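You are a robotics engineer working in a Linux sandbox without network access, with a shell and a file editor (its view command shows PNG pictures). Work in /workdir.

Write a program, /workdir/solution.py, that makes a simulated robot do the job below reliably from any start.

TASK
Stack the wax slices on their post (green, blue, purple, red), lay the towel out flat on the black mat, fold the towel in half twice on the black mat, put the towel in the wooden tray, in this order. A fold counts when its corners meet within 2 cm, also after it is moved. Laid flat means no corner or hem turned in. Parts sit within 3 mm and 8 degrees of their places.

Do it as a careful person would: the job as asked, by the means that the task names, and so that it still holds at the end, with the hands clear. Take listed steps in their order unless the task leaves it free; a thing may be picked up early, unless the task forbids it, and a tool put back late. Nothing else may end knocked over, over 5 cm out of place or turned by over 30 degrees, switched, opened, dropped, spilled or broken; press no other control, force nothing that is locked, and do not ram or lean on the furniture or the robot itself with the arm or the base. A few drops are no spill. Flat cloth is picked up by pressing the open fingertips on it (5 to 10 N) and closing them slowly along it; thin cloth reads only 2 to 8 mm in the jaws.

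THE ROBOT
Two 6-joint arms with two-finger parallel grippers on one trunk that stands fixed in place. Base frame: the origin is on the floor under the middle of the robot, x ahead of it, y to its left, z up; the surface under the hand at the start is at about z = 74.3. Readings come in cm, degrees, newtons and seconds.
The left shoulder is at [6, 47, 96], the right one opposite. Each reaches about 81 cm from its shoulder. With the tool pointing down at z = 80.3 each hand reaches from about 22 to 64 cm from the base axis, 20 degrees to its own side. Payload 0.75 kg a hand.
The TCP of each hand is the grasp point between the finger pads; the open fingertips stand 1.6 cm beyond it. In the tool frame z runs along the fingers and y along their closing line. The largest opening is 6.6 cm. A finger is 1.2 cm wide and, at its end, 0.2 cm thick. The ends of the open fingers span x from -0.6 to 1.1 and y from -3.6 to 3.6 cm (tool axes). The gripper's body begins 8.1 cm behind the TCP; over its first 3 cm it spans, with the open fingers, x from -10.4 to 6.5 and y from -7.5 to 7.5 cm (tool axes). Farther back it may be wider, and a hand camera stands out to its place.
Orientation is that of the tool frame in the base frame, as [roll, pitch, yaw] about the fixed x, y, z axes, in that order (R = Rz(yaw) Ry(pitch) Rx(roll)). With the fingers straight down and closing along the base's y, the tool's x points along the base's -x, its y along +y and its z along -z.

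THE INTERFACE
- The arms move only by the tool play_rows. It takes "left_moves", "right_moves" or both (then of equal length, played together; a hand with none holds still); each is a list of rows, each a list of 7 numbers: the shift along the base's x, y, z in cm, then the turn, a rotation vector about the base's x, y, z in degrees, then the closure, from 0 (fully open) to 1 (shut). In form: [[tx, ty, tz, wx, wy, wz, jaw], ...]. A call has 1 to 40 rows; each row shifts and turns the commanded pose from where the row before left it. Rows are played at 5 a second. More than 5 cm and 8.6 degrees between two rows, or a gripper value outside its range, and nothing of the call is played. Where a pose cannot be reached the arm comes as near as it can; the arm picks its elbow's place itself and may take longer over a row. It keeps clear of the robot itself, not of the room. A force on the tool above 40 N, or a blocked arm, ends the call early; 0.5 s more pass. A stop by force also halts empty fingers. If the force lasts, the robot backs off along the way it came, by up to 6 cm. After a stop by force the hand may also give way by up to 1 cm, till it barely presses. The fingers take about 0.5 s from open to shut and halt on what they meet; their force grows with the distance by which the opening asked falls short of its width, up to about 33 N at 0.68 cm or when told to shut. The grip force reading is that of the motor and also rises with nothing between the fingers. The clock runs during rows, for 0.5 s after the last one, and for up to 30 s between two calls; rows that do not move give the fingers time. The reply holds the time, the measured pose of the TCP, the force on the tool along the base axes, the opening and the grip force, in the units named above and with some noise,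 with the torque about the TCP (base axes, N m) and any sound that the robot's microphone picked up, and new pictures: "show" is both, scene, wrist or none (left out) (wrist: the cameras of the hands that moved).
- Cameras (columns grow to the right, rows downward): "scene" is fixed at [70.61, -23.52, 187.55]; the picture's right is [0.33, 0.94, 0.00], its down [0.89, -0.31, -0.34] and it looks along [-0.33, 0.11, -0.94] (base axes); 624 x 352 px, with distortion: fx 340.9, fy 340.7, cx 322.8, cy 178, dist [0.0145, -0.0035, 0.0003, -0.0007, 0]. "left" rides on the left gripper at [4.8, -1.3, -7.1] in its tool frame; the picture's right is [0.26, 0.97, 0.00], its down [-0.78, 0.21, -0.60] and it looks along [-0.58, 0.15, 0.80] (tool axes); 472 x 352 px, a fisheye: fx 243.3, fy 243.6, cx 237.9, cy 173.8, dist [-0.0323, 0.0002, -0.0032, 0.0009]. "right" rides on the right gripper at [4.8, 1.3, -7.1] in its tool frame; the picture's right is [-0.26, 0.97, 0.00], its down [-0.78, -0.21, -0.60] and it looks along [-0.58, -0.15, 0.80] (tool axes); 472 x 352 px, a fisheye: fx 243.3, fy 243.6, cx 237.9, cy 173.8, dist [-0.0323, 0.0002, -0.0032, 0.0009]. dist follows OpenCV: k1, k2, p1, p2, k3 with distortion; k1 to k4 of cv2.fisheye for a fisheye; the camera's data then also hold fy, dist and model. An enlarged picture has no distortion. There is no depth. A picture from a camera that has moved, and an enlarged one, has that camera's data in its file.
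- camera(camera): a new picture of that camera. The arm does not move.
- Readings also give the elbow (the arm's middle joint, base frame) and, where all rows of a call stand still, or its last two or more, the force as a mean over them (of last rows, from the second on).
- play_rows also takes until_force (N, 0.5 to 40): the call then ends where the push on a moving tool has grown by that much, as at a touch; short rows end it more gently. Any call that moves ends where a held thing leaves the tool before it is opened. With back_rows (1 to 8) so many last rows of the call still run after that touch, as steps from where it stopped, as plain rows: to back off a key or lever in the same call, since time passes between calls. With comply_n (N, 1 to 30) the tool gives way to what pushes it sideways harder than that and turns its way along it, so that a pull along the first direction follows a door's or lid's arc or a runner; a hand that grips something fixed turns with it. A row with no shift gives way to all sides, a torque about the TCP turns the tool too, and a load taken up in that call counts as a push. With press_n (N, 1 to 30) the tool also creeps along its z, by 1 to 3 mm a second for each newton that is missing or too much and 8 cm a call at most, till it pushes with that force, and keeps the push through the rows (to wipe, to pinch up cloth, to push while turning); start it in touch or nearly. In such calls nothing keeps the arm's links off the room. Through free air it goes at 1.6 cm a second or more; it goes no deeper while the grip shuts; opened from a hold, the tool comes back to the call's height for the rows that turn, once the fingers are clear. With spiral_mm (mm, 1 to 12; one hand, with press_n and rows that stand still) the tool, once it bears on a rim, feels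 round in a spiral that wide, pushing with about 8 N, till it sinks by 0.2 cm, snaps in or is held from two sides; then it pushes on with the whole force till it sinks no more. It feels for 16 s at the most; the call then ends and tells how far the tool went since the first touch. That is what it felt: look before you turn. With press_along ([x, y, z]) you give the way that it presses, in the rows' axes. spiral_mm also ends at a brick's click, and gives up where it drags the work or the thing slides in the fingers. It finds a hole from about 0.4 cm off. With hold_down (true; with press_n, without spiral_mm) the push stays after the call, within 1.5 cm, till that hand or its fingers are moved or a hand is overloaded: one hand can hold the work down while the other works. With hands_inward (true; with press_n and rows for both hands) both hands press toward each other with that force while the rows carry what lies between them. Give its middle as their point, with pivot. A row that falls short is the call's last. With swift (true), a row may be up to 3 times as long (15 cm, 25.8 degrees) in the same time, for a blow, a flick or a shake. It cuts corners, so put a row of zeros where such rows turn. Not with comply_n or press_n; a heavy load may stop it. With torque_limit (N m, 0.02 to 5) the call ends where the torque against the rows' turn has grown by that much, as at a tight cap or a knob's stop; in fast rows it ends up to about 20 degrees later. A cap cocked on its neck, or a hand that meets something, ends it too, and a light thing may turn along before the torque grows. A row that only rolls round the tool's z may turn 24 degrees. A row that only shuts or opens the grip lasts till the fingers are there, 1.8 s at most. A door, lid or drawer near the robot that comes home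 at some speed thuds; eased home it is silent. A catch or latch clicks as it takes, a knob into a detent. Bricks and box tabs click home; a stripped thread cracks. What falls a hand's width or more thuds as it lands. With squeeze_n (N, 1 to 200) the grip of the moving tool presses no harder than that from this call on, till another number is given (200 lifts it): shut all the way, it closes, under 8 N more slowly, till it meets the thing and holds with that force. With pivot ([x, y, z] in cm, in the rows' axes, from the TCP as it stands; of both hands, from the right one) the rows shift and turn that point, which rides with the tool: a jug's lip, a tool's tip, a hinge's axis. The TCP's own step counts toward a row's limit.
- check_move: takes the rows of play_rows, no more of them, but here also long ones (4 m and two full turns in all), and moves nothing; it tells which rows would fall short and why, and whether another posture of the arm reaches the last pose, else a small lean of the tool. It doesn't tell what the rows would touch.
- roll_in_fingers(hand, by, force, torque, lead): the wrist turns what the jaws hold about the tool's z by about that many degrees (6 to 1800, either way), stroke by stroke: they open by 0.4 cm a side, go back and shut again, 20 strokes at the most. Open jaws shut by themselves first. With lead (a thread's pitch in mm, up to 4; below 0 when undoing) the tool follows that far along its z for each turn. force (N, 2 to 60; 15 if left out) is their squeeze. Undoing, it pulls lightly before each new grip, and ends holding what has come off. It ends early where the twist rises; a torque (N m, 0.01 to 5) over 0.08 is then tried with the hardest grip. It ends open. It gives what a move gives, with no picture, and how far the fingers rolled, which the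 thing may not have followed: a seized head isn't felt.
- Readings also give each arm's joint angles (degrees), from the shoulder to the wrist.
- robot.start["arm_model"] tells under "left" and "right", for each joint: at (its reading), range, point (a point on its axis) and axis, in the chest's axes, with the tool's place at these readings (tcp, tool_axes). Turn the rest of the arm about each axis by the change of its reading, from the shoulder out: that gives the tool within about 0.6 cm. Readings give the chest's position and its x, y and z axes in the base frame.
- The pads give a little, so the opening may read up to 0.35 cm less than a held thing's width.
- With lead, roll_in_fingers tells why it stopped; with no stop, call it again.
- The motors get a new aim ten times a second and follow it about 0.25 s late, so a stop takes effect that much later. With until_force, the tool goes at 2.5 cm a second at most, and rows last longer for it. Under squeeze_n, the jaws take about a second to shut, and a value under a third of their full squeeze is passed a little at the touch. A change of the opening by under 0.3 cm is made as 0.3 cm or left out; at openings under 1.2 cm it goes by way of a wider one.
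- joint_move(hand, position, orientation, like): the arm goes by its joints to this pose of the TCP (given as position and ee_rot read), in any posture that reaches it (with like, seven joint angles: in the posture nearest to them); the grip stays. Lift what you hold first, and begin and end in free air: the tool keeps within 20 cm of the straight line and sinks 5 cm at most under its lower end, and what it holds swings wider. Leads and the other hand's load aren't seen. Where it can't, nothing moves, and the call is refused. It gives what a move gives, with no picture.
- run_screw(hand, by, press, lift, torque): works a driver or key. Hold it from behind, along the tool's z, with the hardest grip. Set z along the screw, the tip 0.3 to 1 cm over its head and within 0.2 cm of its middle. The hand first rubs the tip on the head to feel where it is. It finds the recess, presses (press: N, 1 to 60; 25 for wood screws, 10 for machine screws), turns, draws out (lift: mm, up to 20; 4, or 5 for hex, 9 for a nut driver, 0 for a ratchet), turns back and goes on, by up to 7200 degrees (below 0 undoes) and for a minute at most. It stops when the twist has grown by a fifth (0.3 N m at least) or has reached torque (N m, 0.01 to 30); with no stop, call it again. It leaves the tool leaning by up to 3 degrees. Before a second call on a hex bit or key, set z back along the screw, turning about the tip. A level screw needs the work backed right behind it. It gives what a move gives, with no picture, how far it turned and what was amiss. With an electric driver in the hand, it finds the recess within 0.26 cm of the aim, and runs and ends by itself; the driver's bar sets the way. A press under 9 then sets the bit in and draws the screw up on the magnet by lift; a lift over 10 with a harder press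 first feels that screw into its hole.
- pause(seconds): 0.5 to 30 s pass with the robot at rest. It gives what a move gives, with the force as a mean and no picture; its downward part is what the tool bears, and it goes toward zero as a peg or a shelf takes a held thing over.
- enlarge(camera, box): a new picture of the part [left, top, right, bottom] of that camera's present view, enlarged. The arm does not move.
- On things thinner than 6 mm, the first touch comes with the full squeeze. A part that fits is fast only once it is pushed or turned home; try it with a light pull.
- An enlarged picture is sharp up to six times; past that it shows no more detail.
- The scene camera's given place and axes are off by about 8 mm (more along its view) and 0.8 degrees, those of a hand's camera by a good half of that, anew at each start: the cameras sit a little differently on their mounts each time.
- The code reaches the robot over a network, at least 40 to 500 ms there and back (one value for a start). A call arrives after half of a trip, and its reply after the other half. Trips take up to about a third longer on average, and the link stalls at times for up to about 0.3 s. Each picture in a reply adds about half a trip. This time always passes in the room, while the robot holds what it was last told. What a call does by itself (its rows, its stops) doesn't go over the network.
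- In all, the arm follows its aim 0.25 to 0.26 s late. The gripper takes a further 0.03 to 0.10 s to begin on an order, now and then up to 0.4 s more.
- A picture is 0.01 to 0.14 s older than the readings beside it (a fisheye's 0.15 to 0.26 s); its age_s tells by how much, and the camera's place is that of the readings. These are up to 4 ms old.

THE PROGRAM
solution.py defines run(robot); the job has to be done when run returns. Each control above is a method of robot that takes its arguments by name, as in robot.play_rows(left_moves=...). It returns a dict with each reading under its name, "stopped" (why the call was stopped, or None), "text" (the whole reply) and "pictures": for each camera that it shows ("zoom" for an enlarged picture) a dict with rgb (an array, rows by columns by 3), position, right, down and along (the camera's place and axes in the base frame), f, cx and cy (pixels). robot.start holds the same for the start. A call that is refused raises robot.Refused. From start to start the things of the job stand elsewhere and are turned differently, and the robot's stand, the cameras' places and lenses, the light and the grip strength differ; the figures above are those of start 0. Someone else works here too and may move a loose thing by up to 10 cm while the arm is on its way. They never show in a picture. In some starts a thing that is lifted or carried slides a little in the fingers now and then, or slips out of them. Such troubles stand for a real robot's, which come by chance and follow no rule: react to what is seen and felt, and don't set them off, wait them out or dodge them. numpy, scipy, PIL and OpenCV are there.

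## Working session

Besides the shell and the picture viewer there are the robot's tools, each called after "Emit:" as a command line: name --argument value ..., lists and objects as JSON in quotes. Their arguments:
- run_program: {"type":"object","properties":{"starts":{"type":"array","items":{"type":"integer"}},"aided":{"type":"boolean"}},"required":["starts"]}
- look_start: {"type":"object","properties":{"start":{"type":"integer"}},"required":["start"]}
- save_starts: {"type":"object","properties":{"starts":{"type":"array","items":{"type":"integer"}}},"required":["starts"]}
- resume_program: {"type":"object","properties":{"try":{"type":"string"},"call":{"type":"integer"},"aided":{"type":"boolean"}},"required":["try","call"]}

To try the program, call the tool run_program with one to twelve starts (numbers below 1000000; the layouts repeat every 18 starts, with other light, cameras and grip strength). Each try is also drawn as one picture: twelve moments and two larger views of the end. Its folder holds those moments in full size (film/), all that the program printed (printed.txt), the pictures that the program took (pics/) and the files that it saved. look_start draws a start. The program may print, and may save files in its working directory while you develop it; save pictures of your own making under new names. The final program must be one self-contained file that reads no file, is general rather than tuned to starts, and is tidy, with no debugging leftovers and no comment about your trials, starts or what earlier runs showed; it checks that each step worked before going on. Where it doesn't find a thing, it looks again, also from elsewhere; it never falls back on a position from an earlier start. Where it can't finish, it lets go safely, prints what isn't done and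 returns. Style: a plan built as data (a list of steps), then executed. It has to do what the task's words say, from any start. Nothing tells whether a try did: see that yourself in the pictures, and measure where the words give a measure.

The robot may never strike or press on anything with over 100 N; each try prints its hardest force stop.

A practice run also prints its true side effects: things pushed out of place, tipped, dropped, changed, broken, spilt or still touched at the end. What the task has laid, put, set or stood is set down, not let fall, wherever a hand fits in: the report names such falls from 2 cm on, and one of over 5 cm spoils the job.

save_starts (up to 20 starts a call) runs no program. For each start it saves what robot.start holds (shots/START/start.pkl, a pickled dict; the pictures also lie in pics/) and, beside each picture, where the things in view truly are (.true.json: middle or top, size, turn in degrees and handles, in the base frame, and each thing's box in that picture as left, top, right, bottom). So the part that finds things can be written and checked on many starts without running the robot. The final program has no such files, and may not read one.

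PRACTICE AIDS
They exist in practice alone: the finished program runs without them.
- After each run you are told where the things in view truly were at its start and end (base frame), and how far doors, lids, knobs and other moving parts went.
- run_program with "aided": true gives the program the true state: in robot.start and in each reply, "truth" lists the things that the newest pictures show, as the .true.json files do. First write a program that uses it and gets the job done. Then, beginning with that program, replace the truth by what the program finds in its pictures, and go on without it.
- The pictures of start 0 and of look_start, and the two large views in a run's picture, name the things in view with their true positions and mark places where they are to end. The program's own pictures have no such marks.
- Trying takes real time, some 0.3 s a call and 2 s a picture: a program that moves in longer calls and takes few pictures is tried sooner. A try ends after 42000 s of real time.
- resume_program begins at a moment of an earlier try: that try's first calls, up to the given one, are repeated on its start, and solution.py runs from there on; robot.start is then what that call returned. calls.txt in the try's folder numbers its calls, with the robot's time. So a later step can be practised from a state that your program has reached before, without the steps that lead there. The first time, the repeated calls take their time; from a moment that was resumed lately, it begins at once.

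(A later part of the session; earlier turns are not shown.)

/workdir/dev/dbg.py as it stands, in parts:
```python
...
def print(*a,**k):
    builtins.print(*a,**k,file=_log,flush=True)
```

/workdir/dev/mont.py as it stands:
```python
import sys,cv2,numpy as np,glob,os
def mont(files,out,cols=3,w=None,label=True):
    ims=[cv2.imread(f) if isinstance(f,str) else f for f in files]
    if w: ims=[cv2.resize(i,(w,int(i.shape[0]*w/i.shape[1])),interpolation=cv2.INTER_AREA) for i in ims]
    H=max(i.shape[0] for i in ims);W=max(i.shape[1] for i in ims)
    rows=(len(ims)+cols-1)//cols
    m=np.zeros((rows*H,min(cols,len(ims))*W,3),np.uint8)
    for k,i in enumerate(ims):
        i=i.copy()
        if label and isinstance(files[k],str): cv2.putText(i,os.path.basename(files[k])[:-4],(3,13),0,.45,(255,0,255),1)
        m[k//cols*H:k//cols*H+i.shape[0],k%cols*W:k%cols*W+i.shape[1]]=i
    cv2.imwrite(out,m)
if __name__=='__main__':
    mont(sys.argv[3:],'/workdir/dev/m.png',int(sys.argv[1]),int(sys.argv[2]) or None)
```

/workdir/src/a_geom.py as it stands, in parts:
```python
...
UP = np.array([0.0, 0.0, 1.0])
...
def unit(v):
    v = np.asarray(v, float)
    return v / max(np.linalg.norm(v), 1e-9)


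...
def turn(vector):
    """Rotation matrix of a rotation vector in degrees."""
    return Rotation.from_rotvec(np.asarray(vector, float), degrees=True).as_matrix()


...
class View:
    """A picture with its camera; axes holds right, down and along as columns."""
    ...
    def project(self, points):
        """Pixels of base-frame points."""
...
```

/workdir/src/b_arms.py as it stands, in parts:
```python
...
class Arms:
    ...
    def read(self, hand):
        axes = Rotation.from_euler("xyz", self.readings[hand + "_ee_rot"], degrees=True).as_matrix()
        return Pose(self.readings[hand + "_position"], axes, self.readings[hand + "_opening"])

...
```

Emit:
run_program --starts '[0,8,12,13]' --aided true

```text
start 0: the program ran to its end; ended at 85 s after 71 calls; force stops 0; side effects: none; picture: runs/006_start0/film.png
truly, at the start (base frame, cm): stepped ring post middle [26.9, 22.3, 78.7], turned 158.0 degrees; wax ring slice middle [36.7, 22.1, 74.6], turned -35.0 degrees; wax ring slice middle [36.1, 31.9, 74.6], turned -65.0 degrees; wax ring slice middle [40.1, 39.3, 74.6], turned 171.0 degrees; wax ring slice middle [28.0, 38.2, 74.6], turned -97.0 degrees; towel middle [58.0, 34.2, 76.0], its own corners [[52.7, 45.3, 78.3], [48.8, 29.0, 79.6], [64.9, 23.2, 78.2], [69.0, 41.7, 74.7]], 38% lying open; black mat top [48.5, -5.0, 74.3], turned -90.0 degrees; wooden tray top [48.5, -46.0, 74.5], turned -98.0 degrees; washing tub middle [58.2, 34.2, 76.5], turned -101.0 degrees
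truly, at the end (base frame, cm): stepped ring post middle [26.9, 22.3, 78.7], turned 158.0 degrees; wax ring slice middle [36.7, 22.1, 74.6], turned -35.0 degrees; wax ring slice middle [36.1, 31.9, 74.6], turned -65.0 degrees; wax ring slice middle [40.1, 39.3, 74.6], turned 171.0 degrees; wax ring slice middle [28.0, 38.2, 74.6], turned -97.0 degrees; towel middle [58.0, 34.2, 76.0], its own corners [[52.7, 45.3, 78.3], [48.8, 29.0, 79.6], [64.9, 23.2, 78.2], [69.0, 41.7, 74.7]], 38% lying open; black mat top [48.5, -5.0, 74.3], turned -90.0 degrees; wooden tray top [48.5, -46.0, 74.5], turned -98.0 degrees; wooden tray middle [48.5, -46.0, 75.2], turned -98.0 degrees; washing tub middle [58.2, 34.2, 76.5], turned -101.0 degrees

start 8: the program ran to its end; ended at 66 s after 71 calls; force stops 0; side effects: none; picture: runs/006_start8/film.png
truly, at the start (base frame, cm): stepped ring post middle [34.1, 28.8, 78.7], turned -85.0 degrees; wax ring slice middle [28.9, 42.5, 74.6], turned 179.0 degrees; wax ring slice middle [38.4, 51.4, 74.6], turned 84.0 degrees; wax ring slice middle [34.7, 40.7, 74.6], turned -142.0 degrees; wax ring slice middle [30.6, 50.2, 74.6], turned 107.0 degrees; towel middle [54.2, 36.4, 76.0], its own corners [[45.7, 45.3, 78.3], [47.1, 28.6, 79.6], [64.2, 28.0, 78.2], [62.4, 46.9, 74.7]], 38% lying open; black mat top [48.5, 0.0, 74.3], turned -90.0 degrees; wooden tray top [43.8, -38.3, 74.5], turned -90.0 degrees; washing tub middle [54.4, 36.4, 76.5], turned -83.0 degrees
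truly, at the end (base frame, cm): stepped ring post middle [34.1, 28.8, 78.7], turned -85.0 degrees; wax ring slice middle [28.9, 42.5, 74.6], turned 179.0 degrees; wax ring slice middle [38.4, 51.4, 74.6], turned 84.0 degrees; wax ring slice middle [34.7, 40.7, 74.6], turned -142.0 degrees; wax ring slice middle [30.6, 50.2, 74.6], turned 107.0 degrees; towel middle [54.2, 36.4, 76.0], its own corners [[45.7, 45.3, 78.3], [47.1, 28.6, 79.6], [64.2, 28.0, 78.2], [62.4, 46.9, 74.7]], 38% lying open; black mat top [48.5, 0.0, 74.3], turned -90.0 degrees; wooden tray top [43.8, -38.3, 74.5], turned -90.0 degrees; wooden tray middle [43.8, -38.3, 75.2], turned -90.0 degrees; washing tub middle [54.4, 36.4, 76.5], turned -83.0 degrees

start 12: the program ran to its end; ended at 69 s after 71 calls; force stops 0; side effects: none; picture: runs/006_start12/film.png
truly, at the start (base frame, cm): stepped ring post middle [36.3, 28.0, 78.7], turned -175.0 degrees; wax ring slice middle [27.2, 33.0, 74.6], turned -53.0 degrees; wax ring slice middle [35.0, 47.9, 74.6], turned 92.0 degrees; wax ring slice middle [39.7, 42.5, 74.6], turned 22.0 degrees; wax ring slice middle [32.7, 37.5, 74.6], turned -105.0 degrees; towel middle [57.5, 39.6, 76.0], its own corners [[49.4, 48.9, 78.3], [50.0, 32.2, 79.6], [66.9, 30.7, 78.2], [66.2, 49.6, 74.7]], 37% lying open; black mat top [48.5, 0.0, 74.3], turned -90.0 degrees; wooden tray top [49.8, -36.2, 74.5], turned -94.0 degrees; washing tub middle [57.7, 39.6, 76.5], turned -86.0 degrees
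truly, at the end (base frame, cm): stepped ring post middle [36.3, 28.0, 78.7], turned -175.0 degrees; wax ring slice middle [27.2, 33.0, 74.6], turned -53.0 degrees; wax ring slice middle [35.0, 47.9, 74.6], turned 92.0 degrees; wax ring slice middle [39.7, 42.5, 74.6], turned 22.0 degrees; wax ring slice middle [32.7, 37.5, 74.6], turned -105.0 degrees; towel middle [57.5, 39.6, 76.0], its own corners [[49.4, 48.9, 78.3], [50.0, 32.2, 79.6], [66.9, 30.7, 78.2], [66.2, 49.6, 74.7]], 37% lying open; black mat top [48.5, 0.0, 74.3], turned -90.0 degrees; wooden tray top [49.8, -36.2, 74.5], turned -94.0 degrees; wooden tray middle [49.8, -36.2, 75.2], turned -94.0 degrees; washing tub middle [57.7, 39.6, 76.5], turned -86.0 degrees

start 13: the program ran to its end; ended at 69 s after 71 calls; force stops 0; side effects: none; picture: runs/006_start13/film.png
truly, at the start (base frame, cm): stepped ring post middle [32.4, 34.6, 78.7], turned -72.0 degrees; wax ring slice middle [27.8, 25.7, 74.6], turned 138.0 degrees; wax ring slice middle [40.7, 46.0, 74.6], turned 146.0 degrees; wax ring slice middle [41.9, 52.5, 74.6], turned -12.0 degrees; wax ring slice middle [26.1, 51.6, 74.6], turned -177.0 degrees; towel middle [60.7, 38.4, 76.0], its own corners [[57.9, 50.4, 78.3], [50.5, 35.3, 79.6], [64.9, 26.1, 78.2], [73.0, 43.2, 74.7]], 38% lying open; black mat top [48.5, 0.0, 74.3], turned -90.0 degrees; wooden tray top [42.2, -40.5, 74.5], turned -115.0 degrees; washing tub middle [60.8, 38.3, 76.5], turned -114.0 degrees
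truly, at the end (base frame, cm): stepped ring post middle [32.4, 34.6, 78.7], turned -72.0 degrees; wax ring slice middle [27.8, 25.7, 74.6], turned 138.0 degrees; wax ring slice middle [40.7, 46.0, 74.6], turned 146.0 degrees; wax ring slice middle [41.9, 52.5, 74.6], turned -12.0 degrees; wax ring slice middle [26.1, 51.6, 74.6], turned -177.0 degrees; towel middle [60.7, 38.4, 76.0], its own corners [[57.9, 50.4, 78.3], [50.5, 35.3, 79.6], [64.9, 26.1, 78.2], [73.0, 43.2, 74.7]], 38% lying open; black mat top [48.5, 0.0, 74.3], turned -90.0 degrees; wooden tray top [42.2, -40.5, 74.5], turned -115.0 degrees; wooden tray middle [42.2, -40.5, 75.2], turned -115.0 degrees; washing tub middle [60.8, 38.3, 76.5], turned -114.0 degrees
```

```bash
cd /workdir; ls -la runs/006_start0; python3 dev/mont.py 6 310 runs/006_start0/pics/0*_left.png
```

```text
total 17696
drwxr-xr-x  4 agent agent     4096 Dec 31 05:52 .
drwxr-xr-x 23 agent agent     4096 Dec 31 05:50 ..
-rw-r--r--  1 agent agent 16968832 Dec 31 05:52 cal.pkl
-rw-r--r--  1 agent agent     1304 Jan  1  1970 calls.txt
drwxr-xr-x  2 agent agent     4096 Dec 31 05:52 film
-rw-r--r--  1 agent agent  1115194 Jan  1  1970 film.png
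-rw-r--r--  1 agent agent        0 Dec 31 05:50 log.txt
drwxr-xr-x  2 agent agent     4096 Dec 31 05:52 pics
-rw-r--r--  1 agent agent        0 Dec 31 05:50 printed.txt
-rw-r--r--  1 agent agent     9778 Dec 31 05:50 solution.py
```

View /workdir/dev/m.png

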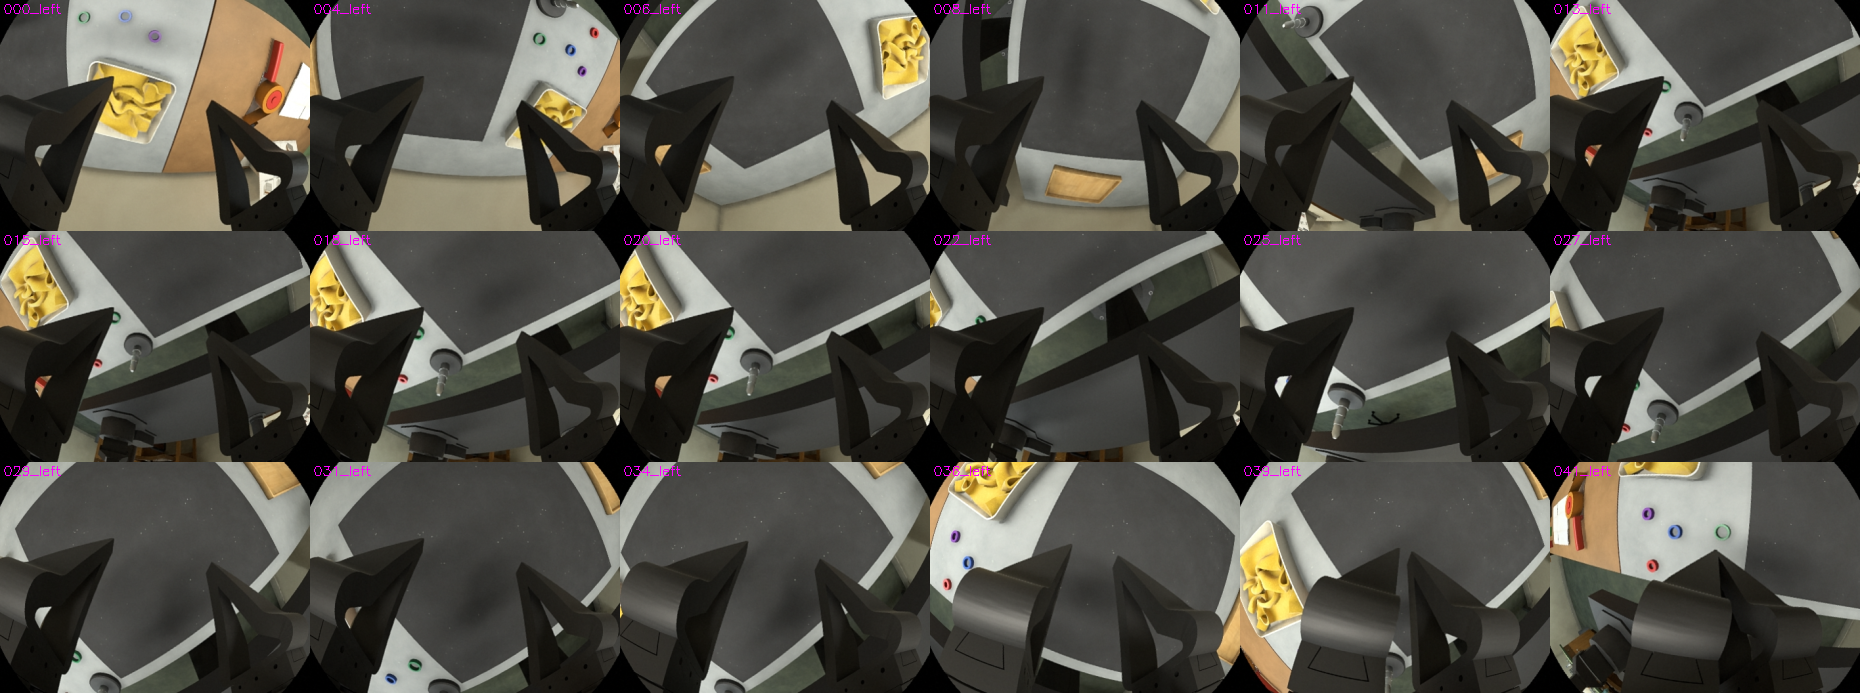

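```bash
cd /workdir; cat > dev/pnp.py <<'E'
exec(open('/workdir/src/a_geom.py').read())
import pickle,copy
np.set_printoptions(precision=2,suppress=True,linewidth=170)
def samp(img,u): return cv2.remap(img,u[...,0].astype('f4'),u[...,1].astype('f4'),cv2.INTER_LINEAR,borderValue=0)
def fit(v,mat,op,hand,draw=None):
    g=v.rgb.astype('f4').mean(2)
    hx,hy=21.8,22.3
    C=np.array([[-hx,-hy,0],[hx,-hy,0],[hx,hy,0],[-hx,hy,0]])+mat
    P=[];N=[];E=[]
    for i in range(4):
        a,b=C[i],C[(i+1)%4];s=np.linspace(.03,.97,60)[:,None]
        P+=list(a+s*(b-a));N+=[unit(b-a)]*60;E+=[i]*60
    P=np.array(P);T=np.array(N);E=np.array(E)
    def vv(x):
        w=copy.copy(v);w.position=v.position+x[:3];w.axes=turn(x[3:])@v.axes;return w
    x=np.zeros(6)
    lvl=np.median(g[60:110,200:270]); lvl=np.percentile(samp(g,v.project(mat+np.random.uniform(-15,15,(1,200,3))*[1,1,0])),75)
    for R in (35,20,10,5,3):
        w=vv(x);u=w.project(P);t=w.project(P+.1*T)-u;t/=np.linalg.norm(t,axis=1)[:,None]
        n=np.stack([t[:,1],-t[:,0]],1);o=w.project(P+.1*np.cross(T,UP))-u;n*=np.sign((n*o).sum(1))[:,None]
        s=np.arange(-R,R+.01,.25);q=u[:,None]+s[None,:,None]*n[:,None]
        I=lambda d:samp(g,q+d*n[:,None])
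        ok=(abs(I(-2.5)/lvl-1)<.3)&(I(2.5)>1.5*lvl)&(abs(I(-6)/lvl-1)<.3)
        G=(I(.75)-I(-.75))*ok;k=G.argmax(1);good=G.max(1)>12
        m=u+s[k,None]*n
        f=lambda x:np.r_[((vv(x).project(P[good])-m[good])*n[good]).sum(1),x[:3]*.3,x[3:]*.05]
        r=least_squares(f,x,loss='cauchy',f_scale=max(R/10,.4));x=r.x
    inl=abs(r.fun[:-6])<.6
    return vv(x),x,np.bincount(E[good][inl],minlength=4),np.median(abs(r.fun[:-6]))
if __name__=='__main__':
  res={}
  for s in (0,8,12,13):
    d=pickle.load(open(f'runs/006_start{s}/cal.pkl','rb'))
    for o in d['out']:
        v=View(o['pic']);w,x,n,e=fit(v,d['mat'],o['op'],o['hand'])
        if (n>=8).sum()<3: continue
        R=Rotation.from_euler('xyz',o['rot'],degrees=True).as_matrix()
        tcp=w.position+turn(x[3:])@(o['pos']-v.position)
        res.setdefault((s,o['hand']),[]).append(dict(q=o['q'],pos=o['pos'],R=R,x=x,cam=v.position,n=n))
        if s in(0,8):print(s,o['hand'][0],np.array(o['q'])[[0,1,3,4,5,6]].round().astype(int),'tcp',tcp-o['pos'],'rot',x[3:],'tool',R.T@x[3:],n,round(e,2))
  pickle.dump(res,open('dev/pnp.pkl','wb'))
E
python3 dev/pnp.py
```

```text
0 l [ 51  42  38   0 101  51] tcp [-0.15 -0.55  0.14] rot [ 3.43 -1.82 -3.35] tool [-3.44 -1.85  3.32] [37 33 58  0] 0.02
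0 l [ 51  43  37   0 101   6] tcp [-0.41 -0.13  0.13] rot [ 3.16 -2.36 -3.43] tool [-3.91  0.55  3.43] [28 47 45 38] 0.03
0 l [ 51  43  35   1 102 -39] tcp [-0.35  0.35  0.12] rot [ 2.87 -2.41 -3.4 ] tool [-2.43  2.94  3.33] [57 36 28 27] 0.03
0 l [ 51  44  34   1 104 -84] tcp [0.05 0.48 0.09] rot [ 2.55 -2.3  -3.33] tool [0.21 3.53 3.22] [40 42 16 57] 0.01
0 l [  57   36   63   -4   64 -169] tcp [ 0.52 -0.12  0.27] rot [ 3.08 -2.74 -4.72] tool [ 2.61 -0.24  5.69] [19 11 42 52] 0.01
0 l [  58   35   69  -10   45 -164] tcp [ 0.19 -0.2   0.3 ] rot [ 3.49 -3.42 -4.67] tool [1.78 0.01 6.52] [33 29 31 47] 0.02
0 l [  49   40   63   -4   50 -174] tcp [ 0.19 -0.26  0.2 ] rot [ 3.78 -2.97 -4.77] tool [ 2.02 -0.44  6.45] [37 24 39 41] 0.01
0 l [  59   44   57   -4   52 -174] tcp [ 0.27 -0.18  0.26] rot [ 3.17 -3.55 -4.55] tool [ 2.07 -0.42  6.23] [26 34 19 47] 0.03
0 l [  55   37   63  -29   74 -105] tcp [ 0.18 -0.03  0.79] rot [ 3.79 -2.19 -4.21] tool [0.88 3.32 5.01] [31 46 31 26] 0.01
0 l [  47   25   84   -5   44 -174] tcp [ 0.28 -0.33  0.22] rot [ 3.86 -2.69 -5.17] tool [ 1.79 -0.51  6.74] [33 12 36 33] 0.04
0 r [ 51  41  39   0 100  50] tcp [ 0.1   0.69 -0.03] rot [-0.94 -4.28  1.99] tool [ 0.97 -4.27 -2.  ] [39 53 27  5] 0.03
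0 r [ 51  43  36   1 102   7] tcp [0.18 0.99 0.07] rot [-0.49 -4.57  1.77] tool [ 3.55 -2.9  -1.8 ] [38 44 45 19] 0.02
0 r [ 51  45  31   2 106 -38] tcp [ 0.03  1.15 -0.01] rot [ 0.06 -4.35  1.63] tool [ 4.36 -0.03 -1.62] [ 0 50 46 22] 0.02
0 r [ 51  49  24   1 110 -83] tcp [-0.18  1.07  0.05] rot [ 0.18 -3.84  1.63] tool [ 2.85  2.63 -1.54] [ 0 26 51 56] 0.04
0 r [ 51  44  35  -1 102  96] tcp [0.02 0.59 0.07] rot [-0.97 -3.89  2.15] tool [-2.09 -3.47 -2.06] [50 37 20 31] 0.03
0 r [ 51  50  15   0 115  58] tcp [0.13 0.88 0.11] rot [-0.78 -4.15  1.22] tool [ 0.27 -4.2  -1.24] [46 47 29 13] 0.02
0 r [51 41 45  0 94 58] tcp [0.12 0.7  0.02] rot [-1.   -4.27  2.37] tool [ 0.5  -4.38 -2.32] [42 47 26 13] 0.03
0 r [41 40 45  2 98  3] tcp [ 0.16  0.89 -0.04] rot [-1.22 -4.39  2.21] tool [ 3.75 -2.63 -2.15] [36 47 32 18] 0.08
0 r [ 62  48  26   1 106  23] tcp [0.11 1.01 0.03] rot [ 0.25 -4.27  1.73] tool [ 2.51 -3.44 -1.76] [52 33 55 23] 0.03
0 r [51 42 59  1 80 12] tcp [0.18 0.87 0.1 ] rot [-0.64 -4.43  3.07] tool [ 3.31 -3.04 -3.04] [43 35 37 18] 0.04
0 r [51 31 62 -1 69 12] tcp [-0.22  0.72  0.44] rot [-0.68 -4.89  2.64] tool [ 2.55 -3.23 -3.79] [27 57 57  0] 0.05
0 r [ 54  35  60 -21  72  63] tcp [-0.29  0.93  0.64] rot [-1.36 -4.    3.66] tool [-0.6  -3.97 -3.89] [46 49 26  0] 0.03
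0 r [ 40  34  59  21  73 -47] tcp [-0.04  0.65 -0.07] rot [-0.89 -4.81  1.4 ] tool [ 3.88  0.53 -3.25] [ 0 44 55 21] 0.02
8 l [ 51  42  38  -1 101  51] tcp [-0.73  0.45  0.95] rot [-1.78  0.83 -1.27] tool [1.78 0.79 1.29] [37 40 51  6] 0.04
8 l [ 51  43  37   0 101   6] tcp [-0.55  0.04  0.79] rot [-1.98  0.68 -1.08] tool [ 1.87 -0.92  1.1 ] [40 43 45 31] 0.02
8 l [ 51  43  36   0 101 -39] tcp [-0.46  0.5   0.92] rot [-1.45  1.15 -1.45] tool [ 1.14 -1.43  1.47] [48 47 15 27] 0.04
8 l [ 51  44  35   1 102 -84] tcp [0.13 0.46 0.79] rot [-1.22  1.42 -0.05] tool [ 0.16 -1.87  0.09] [47 35  2 60] 0.03
8 l [  51   45   32    0  105 -175] tcp [ 0.49 -0.36  0.72] rot [-1.38  0.89 -1.48] tool [-1.54  0.36  1.54] [14  0 49 60] 0.05
8 l [  51   45   32    0  105 -175] tcp [ 0.58 -0.29  0.7 ] rot [-1.56  0.95 -1.46] tool [-1.7   0.46  1.53] [13  0 49 60] 0.03
8 l [  51   45   47    0   92 -175] tcp [ 0.52 -0.56  1.46] rot [-1.26  0.87 -1.33] tool [-1.42  0.31  1.42] [14  0 41 60] 0.02
8 l [  51   44   47    0   92 -175] tcp [ 0.49 -0.55  0.79] rot [-1.32  0.81 -1.3 ] tool [-1.41  0.39  1.39] [13  0 40 60] 0.05
8 l [  56   37   63   -4   64 -169] tcp [0.21 0.15 0.09] rot [ 0.28  1.91 -0.9 ] tool [-1.4  -1.5   0.55] [22  0 30 53] 0.03
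8 l [  57   36   70  -10   45 -164] tcp [0.   0.41 1.07] rot [ 0.6   1.53 -0.4 ] tool [-0.81 -1.48  0.02] [37 28 17 46] 0.02
8 l [  48   41   62   -4   50 -175] tcp [0.21 0.07 1.06] rot [-0.75  0.1  -0.72] tool [-0.86  0.48  0.35] [43 29 30 40] 0.02
8 l [  59   45   54   -4   53 -175] tcp [0.4 0.2 1.1] rot [-0.97  0.38 -0.59] tool [-1.04  0.6   0.11] [33 26 14 47] 0.03
8 l [  55   38   64  -29   74 -105] tcp [-0.24 -0.51  0.66] rot [-1.02  1.28 -3.18] tool [-2.13 -1.24  2.59] [33 32 32 24] 0.03
8 l [  46   25   84   -4   44 -176] tcp [0.23 0.   1.02] rot [-0.8   0.02 -0.65] tool [-0.82  0.56  0.3 ] [38 16 30 33] 0.05
8 r [ 51  42  37   1 101  51] tcp [ 0.54 -1.67 -0.29] rot [1.12 1.9  0.69] tool [-1.12  1.9  -0.69] [53 46 28  4] 0.01
8 r [ 51  43  34   1 104   6] tcp [ 0.68  0.02 -0.45] rot [ 1.03  2.27 -0.97] tool [-2.34  0.87  0.96] [45 38 38 30] 0.06
8 r [ 51  46  29   2 107 -39] tcp [ 0.16  0.11 -0.45] rot [ 1.15  2.4  -1.03] tool [-2.41 -1.18  0.97] [18 38 54 31] 0.03
8 r [ 51  48  25   1 110 -84] tcp [-0.35 -0.14 -0.37] rot [1.22 2.44 0.79] tool [-0.9  -2.53 -0.91] [ 1 33 44 60] 0.21
8 r [  51   48   28   -2  108 -175] tcp [-0.22 -0.97 -0.33] rot [0.37 2.63 0.55] tool [ 2.11 -1.54 -0.71] [45  0  8 59] 0.04
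8 r [  52   48   28   -2  108 -175] tcp [-0.24 -0.96 -0.37] rot [0.47 2.61 0.93] tool [ 2.16 -1.44 -1.09] [44  0  9 60] 0.04
8 r [  56   36   63   -6   65 -170] tcp [-0.39 -1.2  -1.88] rot [-1.59  3.94 -0.22] tool [ 1.67 -3.87  0.56] [31  0 21 45] 0.01
8 r [  57   34   70  -12   46 -164] tcp [-0.23 -1.42 -0.93] rot [-1.46  3.87 -0.46] tool [ 1.34 -3.77  1.13] [24 23 35 38] 0.02
8 r [  48   39   63   -6   50 -175] tcp [-0.06 -0.97 -0.89] rot [ 0.26  1.9  -0.27] tool [ 1.25 -1.18  0.9 ] [31 24 41 38] 0.06
8 r [  60   43   56   -5   53 -175] tcp [ 0.14 -0.94 -0.84] rot [-0.07  1.99 -0.07] tool [ 1.43 -1.15  0.78] [ 7 19 29 47] 0.01
8 r [  56   37   63  -30   76 -106] tcp [-0.62  0.03 -1.25] rot [0.39 2.74 1.65] tool [ 0.73 -2.58 -1.77] [24 28 45 18] 0.03
8 r [  48   24   85   -6   44 -175] tcp [-0.1  -0.81 -0.94] rot [ 0.29  1.88 -0.44] tool [ 1.19 -1.14  1.05] [19 14 34 25] 0.02/workdir/dev/pnp.py:23: RuntimeWarning: divide by zero encountered in divide
  ok=(abs(I(-2.5)/lvl-1)<.3)&(I(2.5)>1.5*lvl)&(abs(I(-6)/lvl-1)<.3)
/workdir/dev/pnp.py:23: RuntimeWarning: invalid value encountered in divide
  ok=(abs(I(-2.5)/lvl-1)<.3)&(I(2.5)>1.5*lvl)&(abs(I(-6)/lvl-1)<.3)
numpy/_core/fromnumeric.py:3860: RuntimeWarning: Mean of empty slice.
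  return _methods._mean(a, axis=axis, dtype=dtype,
numpy/_core/_methods.py:144: RuntimeWarning: invalid value encountered in scalar divide
  ret = ret.dtype.type(ret / rcount)
```

```bash
cd /workdir; cat > dev/fitmodel.py <<'E'
exec(open('/workdir/src/a_geom.py').read())
import pickle
np.set_printoptions(precision=2,suppress=True,linewidth=170)
res=pickle.load(open('dev/pnp.pkl','rb'))
def fk(m,q):
    R=np.eye(3);t=np.zeros(3);ax=[];pt=[]
    for j in (0,1,3,4,5,6):
        a=R@unit(m['axis'][j]);p=R@np.array(m['point'][j])+t
        Q=turn(a*(q[j]-m['at'][j]));R=Q@R;t=Q@(t-p)+p;ax.append(a);pt.append(p+[0,0,96])
    return np.array(ax),np.array(pt)
for (s,h),D in res.items():
    m=pickle.load(open(f'shots/{s}/start.pkl','rb'))['arm_model'][h]
    D=[d for d in D if sorted(d['n'])[1]>=14]
    for mode in ('const','joint'):
        def f(x):
            r=[]
            for d in D:
                ax,pt=fk(m,d['q'])
                w=x[0:3]+d['R']@x[9:12];p=x[3:6]+np.cross(x[0:3],d['cam']-d['pos'])+d['R']@x[6:9]
                w=w+x[12:]@ax;p=p-np.cross(x[0:3],d['cam']-d['pos'])*(1-np.pi/180)+np.radians(x[12:])@np.cross(ax,d['cam']-pt)
                r+=[*(p-d['x'][:3])/.2,*(w-d['x'][3:])/.4]
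            sig=np.r_[[3 if mode=='const' else .01]*3,[3]*3,[.3]*3,[.3]*3,[.01 if mode=='const' else 3]*6]
            return np.r_[r,x/sig]
        r=least_squares(f,np.zeros(18),loss='soft_l1');e=r.fun[:-18].reshape(-1,6)*[.2,.2,.2,.4,.4,.4]
        print(s,h,len(D),mode,'rms',np.sqrt((e**2).mean(0)),'rot',r.x[:3] if mode=='const' else r.x[12:],'shift',r.x[3:6],'mount',r.x[6:9])
E
python3 dev/fitmodel.py
```

```text
0 left 10 const rms [0.15 0.2  0.16 0.3  0.35 0.72] rot [ 3.12 -2.45 -3.22] shift [-0.08 -0.2   0.05] mount [ 0.32 -0.15 -0.08]
0 left 10 joint rms [0.05 0.08 0.03 0.1  0.12 0.08] rot [ 1.22  0.21 -0.06 -3.6   0.74 -2.87] shift [ 0.17 -0.28  0.14] mount [ 0.28 -0.44 -0.14]
0 right 13 const rms [0.09 0.09 0.18 0.37 0.19 0.7 ] rot [-0.51 -3.97  1.8 ] shift [-0.12  0.79 -0.5 ] mount [-0.2  -0.03 -0.51]
0 right 13 joint rms [0.06 0.07 0.05 0.1  0.08 0.09] rot [ 1.14 -0.57  1.15 -3.41 -2.74 -1.47] shift [-0.54  0.4  -0.14] mount [-0.19 -0.04 -0.21]
8 left 12 const rms [0.1  0.32 0.36 0.56 0.51 0.77] rot [-1.33  0.88 -0.8 ] shift [-0.09 -0.03  0.14] mount [ 0.52 -0.17 -0.7 ]
8 left 12 joint rms [0.11 0.33 0.34 0.51 0.48 0.77] rot [-0.11 -0.67  0.98  1.58 -0.87 -1.21] shift [0.22 0.2  0.18] mount [ 0.53 -0.19 -0.5 ]
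8 right 10 const rms [0.13 0.47 0.43 0.75 0.73 0.82] rot [ 0.57  2.25 -0.19] shift [ 0.18 -0.48 -0.69] mount [-0.55  0.03 -0.09]
8 right 10 joint rms [0.11 0.5  0.4  0.69 0.73 1.  ] rot [-0.73  0.33  0.62  2.28 -0.1  -0.93] shift [ 0.23 -0.32  0.11] mount [-0.45  0.01 -0.  ]
12 left 12 const rms [0.13 0.25 0.13 0.36 0.45 0.35] rot [-0.04  0.35  1.09] shift [ 0.14  0.11 -0.39] mount [-0.01 -0.4  -0.17]
12 left 12 joint rms [0.12 0.24 0.12 0.35 0.39 0.31] rot [-0.25 -0.2   1.16  0.23 -0.77  2.2 ] shift [ 0.04 -0.09  0.19] mount [ 0.06 -0.26 -0.  ]
12 right 15 const rms [0.28 0.33 0.21 0.43 0.59 0.82] rot [ 1.63  0.76 -1.94] shift [-0.08  0.21 -0.35] mount [-0.42 -0.41 -0.11]
12 right 15 joint rms [0.26 0.33 0.2  0.44 0.42 0.83] rot [-0.65 -0.61  0.9   1.59 -1.14  1.78] shift [-0.21  0.15 -0.48] mount [-0.42 -0.38 -0.08]
13 left 10 const rms [0.1  0.24 0.14 0.3  0.37 0.74] rot [-0.09 -0.66 -1.64] shift [-0.22 -0.01  0.37] mount [ 0.24  0.28 -0.37]
13 left 10 joint rms [0.1  0.26 0.13 0.25 0.32 0.5 ] rot [ 0.17  0.64  0.63 -0.3  -1.84 -1.63] shift [-0.38  0.32  1.28] mount [ 0.29  0.15 -0.29]
13 right 10 const rms [0.13 0.14 0.31 0.31 0.37 0.85] rot [3.47 2.58 0.31] shift [-0.01 -0.07 -0.72] mount [-0.6  -0.35 -0.02]
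13 right 10 joint rms [0.08 0.09 0.1  0.1  0.17 0.18] rot [-1.37  0.11 -0.09  4.51 -1.26 -1.86] shift [-0.27 -0.42 -0.65] mount [-0.56 -0.43  0.04]
```

```bash
cd /workdir; python3 - <<'E'
import sys,pickle,cv2,numpy as np
sys.path.insert(0,'dev')
from mont import mont
F=[]
for s in (0,8,12):
    d=pickle.load(open(f'runs/006_start{s}/cal.pkl','rb'))['out']
    for k in (1,18):
        F.append(cv2.resize(cv2.convertScaleAbs(d[k]['pic']['rgb'][80:220,100:380,::-1],alpha=2),None,fx=3,fy=3,interpolation=cv2.INTER_CUBIC))
mont(F,'dev/m.png',2)
for s in range(0,18,3):
    d=pickle.load(open(f'shots/{s}/start.pkl','rb'))
    from scipy.spatial.transform import Rotation
    for h in ('left','right'):
        p=d['pictures'][h];R=Rotation.from_euler('xyz',d[h+'_ee_rot'],degrees=True).as_matrix()
        print(s,h,(R.T@(p['position']-d[h+'_position'])).round(2),(R.T@p['along']).round(2),p['f'],p['cx'],p['cy'],p['rgb'].shape)
E
```

```text
0 left [ 4.74 -1.3  -7.09] [-0.58  0.15  0.8 ] 243.3 237.9 173.8 (352, 472, 3)
0 right [ 4.7   1.26 -7.14] [-0.58 -0.15  0.8 ] 243.3 237.9 173.8 (352, 472, 3)
3 left [ 4.83 -1.31 -7.07] [-0.58  0.15  0.8 ] 243.3 237.9 173.8 (352, 472, 3)
3 right [ 4.79  1.18 -7.11] [-0.58 -0.15  0.8 ] 243.3 237.9 173.8 (352, 472, 3)
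6 left [ 4.87 -1.33 -7.08] [-0.58  0.15  0.8 ] 243.3 237.9 173.8 (352, 472, 3)
6 right [ 4.81  1.19 -7.16] [-0.58 -0.15  0.8 ] 243.3 237.9 173.8 (352, 472, 3)
9 left [ 4.83 -1.17 -7.13] [-0.58  0.15  0.8 ] 243.3 237.9 173.8 (352, 472, 3)
9 right [ 4.86  1.34 -7.13] [-0.58 -0.15  0.8 ] 243.3 237.9 173.8 (352, 472, 3)
12 left [ 4.89 -1.31 -7.08] [-0.58  0.15  0.8 ] 243.3 237.9 173.8 (352, 472, 3)
12 right [ 4.87  1.16 -7.14] [-0.58 -0.15  0.8 ] 243.3 237.9 173.8 (352, 472, 3)
15 left [ 4.89 -1.26 -7.09] [-0.58  0.15  0.8 ] 243.3 237.9 173.8 (352, 472, 3)
15 right [ 4.9   1.24 -7.14] [-0.58 -0.15  0.8 ] 243.3 237.9 173.8 (352, 472, 3)
```

View /workdir/dev/m.png

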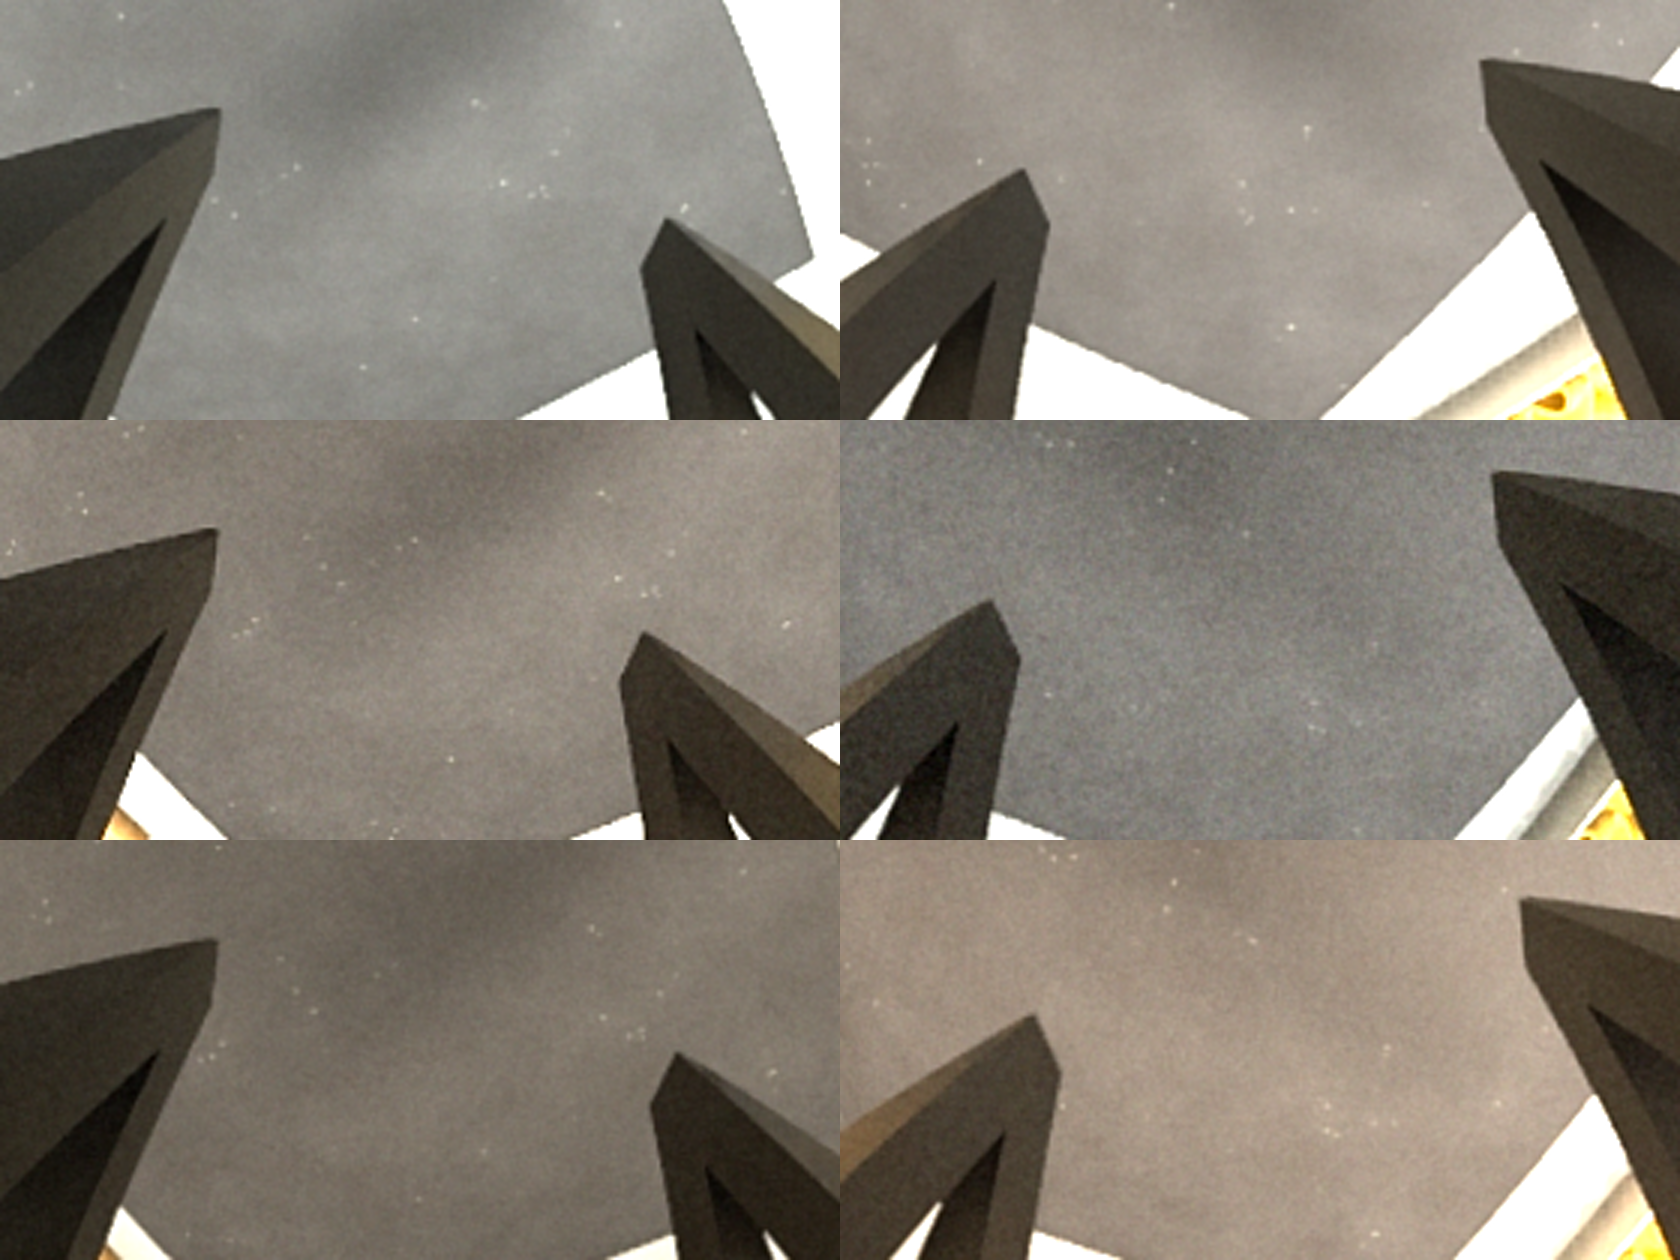

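```bash
cd /workdir; cat > dev/tips.py <<'E'
exec(open('/workdir/src/a_geom.py').read())
import pickle
np.set_printoptions(precision=2,suppress=True,linewidth=170)
APEX=np.array([[0.6,-3.35,1.6],[0.6,3.35,1.6]])
for s in (0,8,12,13):
    d=pickle.load(open(f'runs/006_start{s}/cal.pkl','rb'))['out']
    for k in (1,2,18,19):
        o=d[k];v=View(o['pic']);R=Rotation.from_euler('xyz',o['rot'],degrees=True).as_matrix()
        P=o['pos']+APEX@R.T;u=v.project(P);g=cv2.GaussianBlur(v.rgb.astype('f4').mean(2),(0,0),.7)
        U=[]
        for c,r in u.astype(int):
            w=g[r-40:r+45,c-35:c+35];w=cv2.resize(w,None,fx=4,fy=4,interpolation=cv2.INTER_CUBIC)
            dark=w<0.72*np.median(w[:160])
            lab,n=ndimage.label(dark);big=lab==np.bincount(lab[-20:].ravel())[1:].argmax()+1
            y,x=np.nonzero(big);m=y<=y.min()+2
            U.append([c-35+(x[m].mean()+.5)/4-.5,r-40+(y.min()+.5)/4-.5-.7])
        U=np.array(U)
        r=least_squares(lambda x:(v.project(P-R@x)-U).ravel(),np.zeros(3))
        print(s,o['hand'],U.ravel(),r.x,abs(r.fun).max().round(2))
E
python3 dev/tips.py
```

```text
0 left [169.66 114.92 322.27 151.68] [ 0.09 -0.37 -0.19] 0.26
0 left [169.44 115.42 322.1  151.68] [ 0.13 -0.5  -0.24] 0.12
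0 right [159.81 135.43 316.98  98.67] [-0.5  -0.17 -0.21] 0.55
0 right [159.97 135.43 316.58  98.42] [-0.6  -0.1  -0.24] 0.22
8 left [169.2  114.92 314.56 149.43] [ 0.21 -0.3  -0.68] 0.04
8 left [168.86 115.17 314.56 149.68] [ 0.18 -0.28 -0.71] 0.08
8 right [148.91 139.18 321.95  95.92] [-0.92 -0.25  0.74] 0.53
8 right [149.28 138.68 321.06  96.17] [-0.85 -0.19  0.69] 0.4
12 left [169.12 111.67 325.68 149.68] [-0.24 -0.3   0.04] 0.03
12 left [168.88 111.42 325.68 149.93] [-0.19 -0.32  0.03] 0.3
12 right [163.17 137.43 330.19  98.17] [-0.81 -0.53  0.38] 0.12
12 right [163.34 137.18 329.86  98.17] [-0.79 -0.65  0.31] 0.0
13 left [160.17 109.17 309.31 144.43] [ 0.07  0.17 -0.58] 0.17
13 left [160.42 109.42 309.45 144.93] [ 0.12  0.1  -0.5 ] 0.43
13 right [153.56 140.93 334.27  97.42] [-0.92 -0.46  1.08] 0.46
13 right [153.58 140.68 337.9   98.17] [-1.01 -0.49  1.24] 0.39
```

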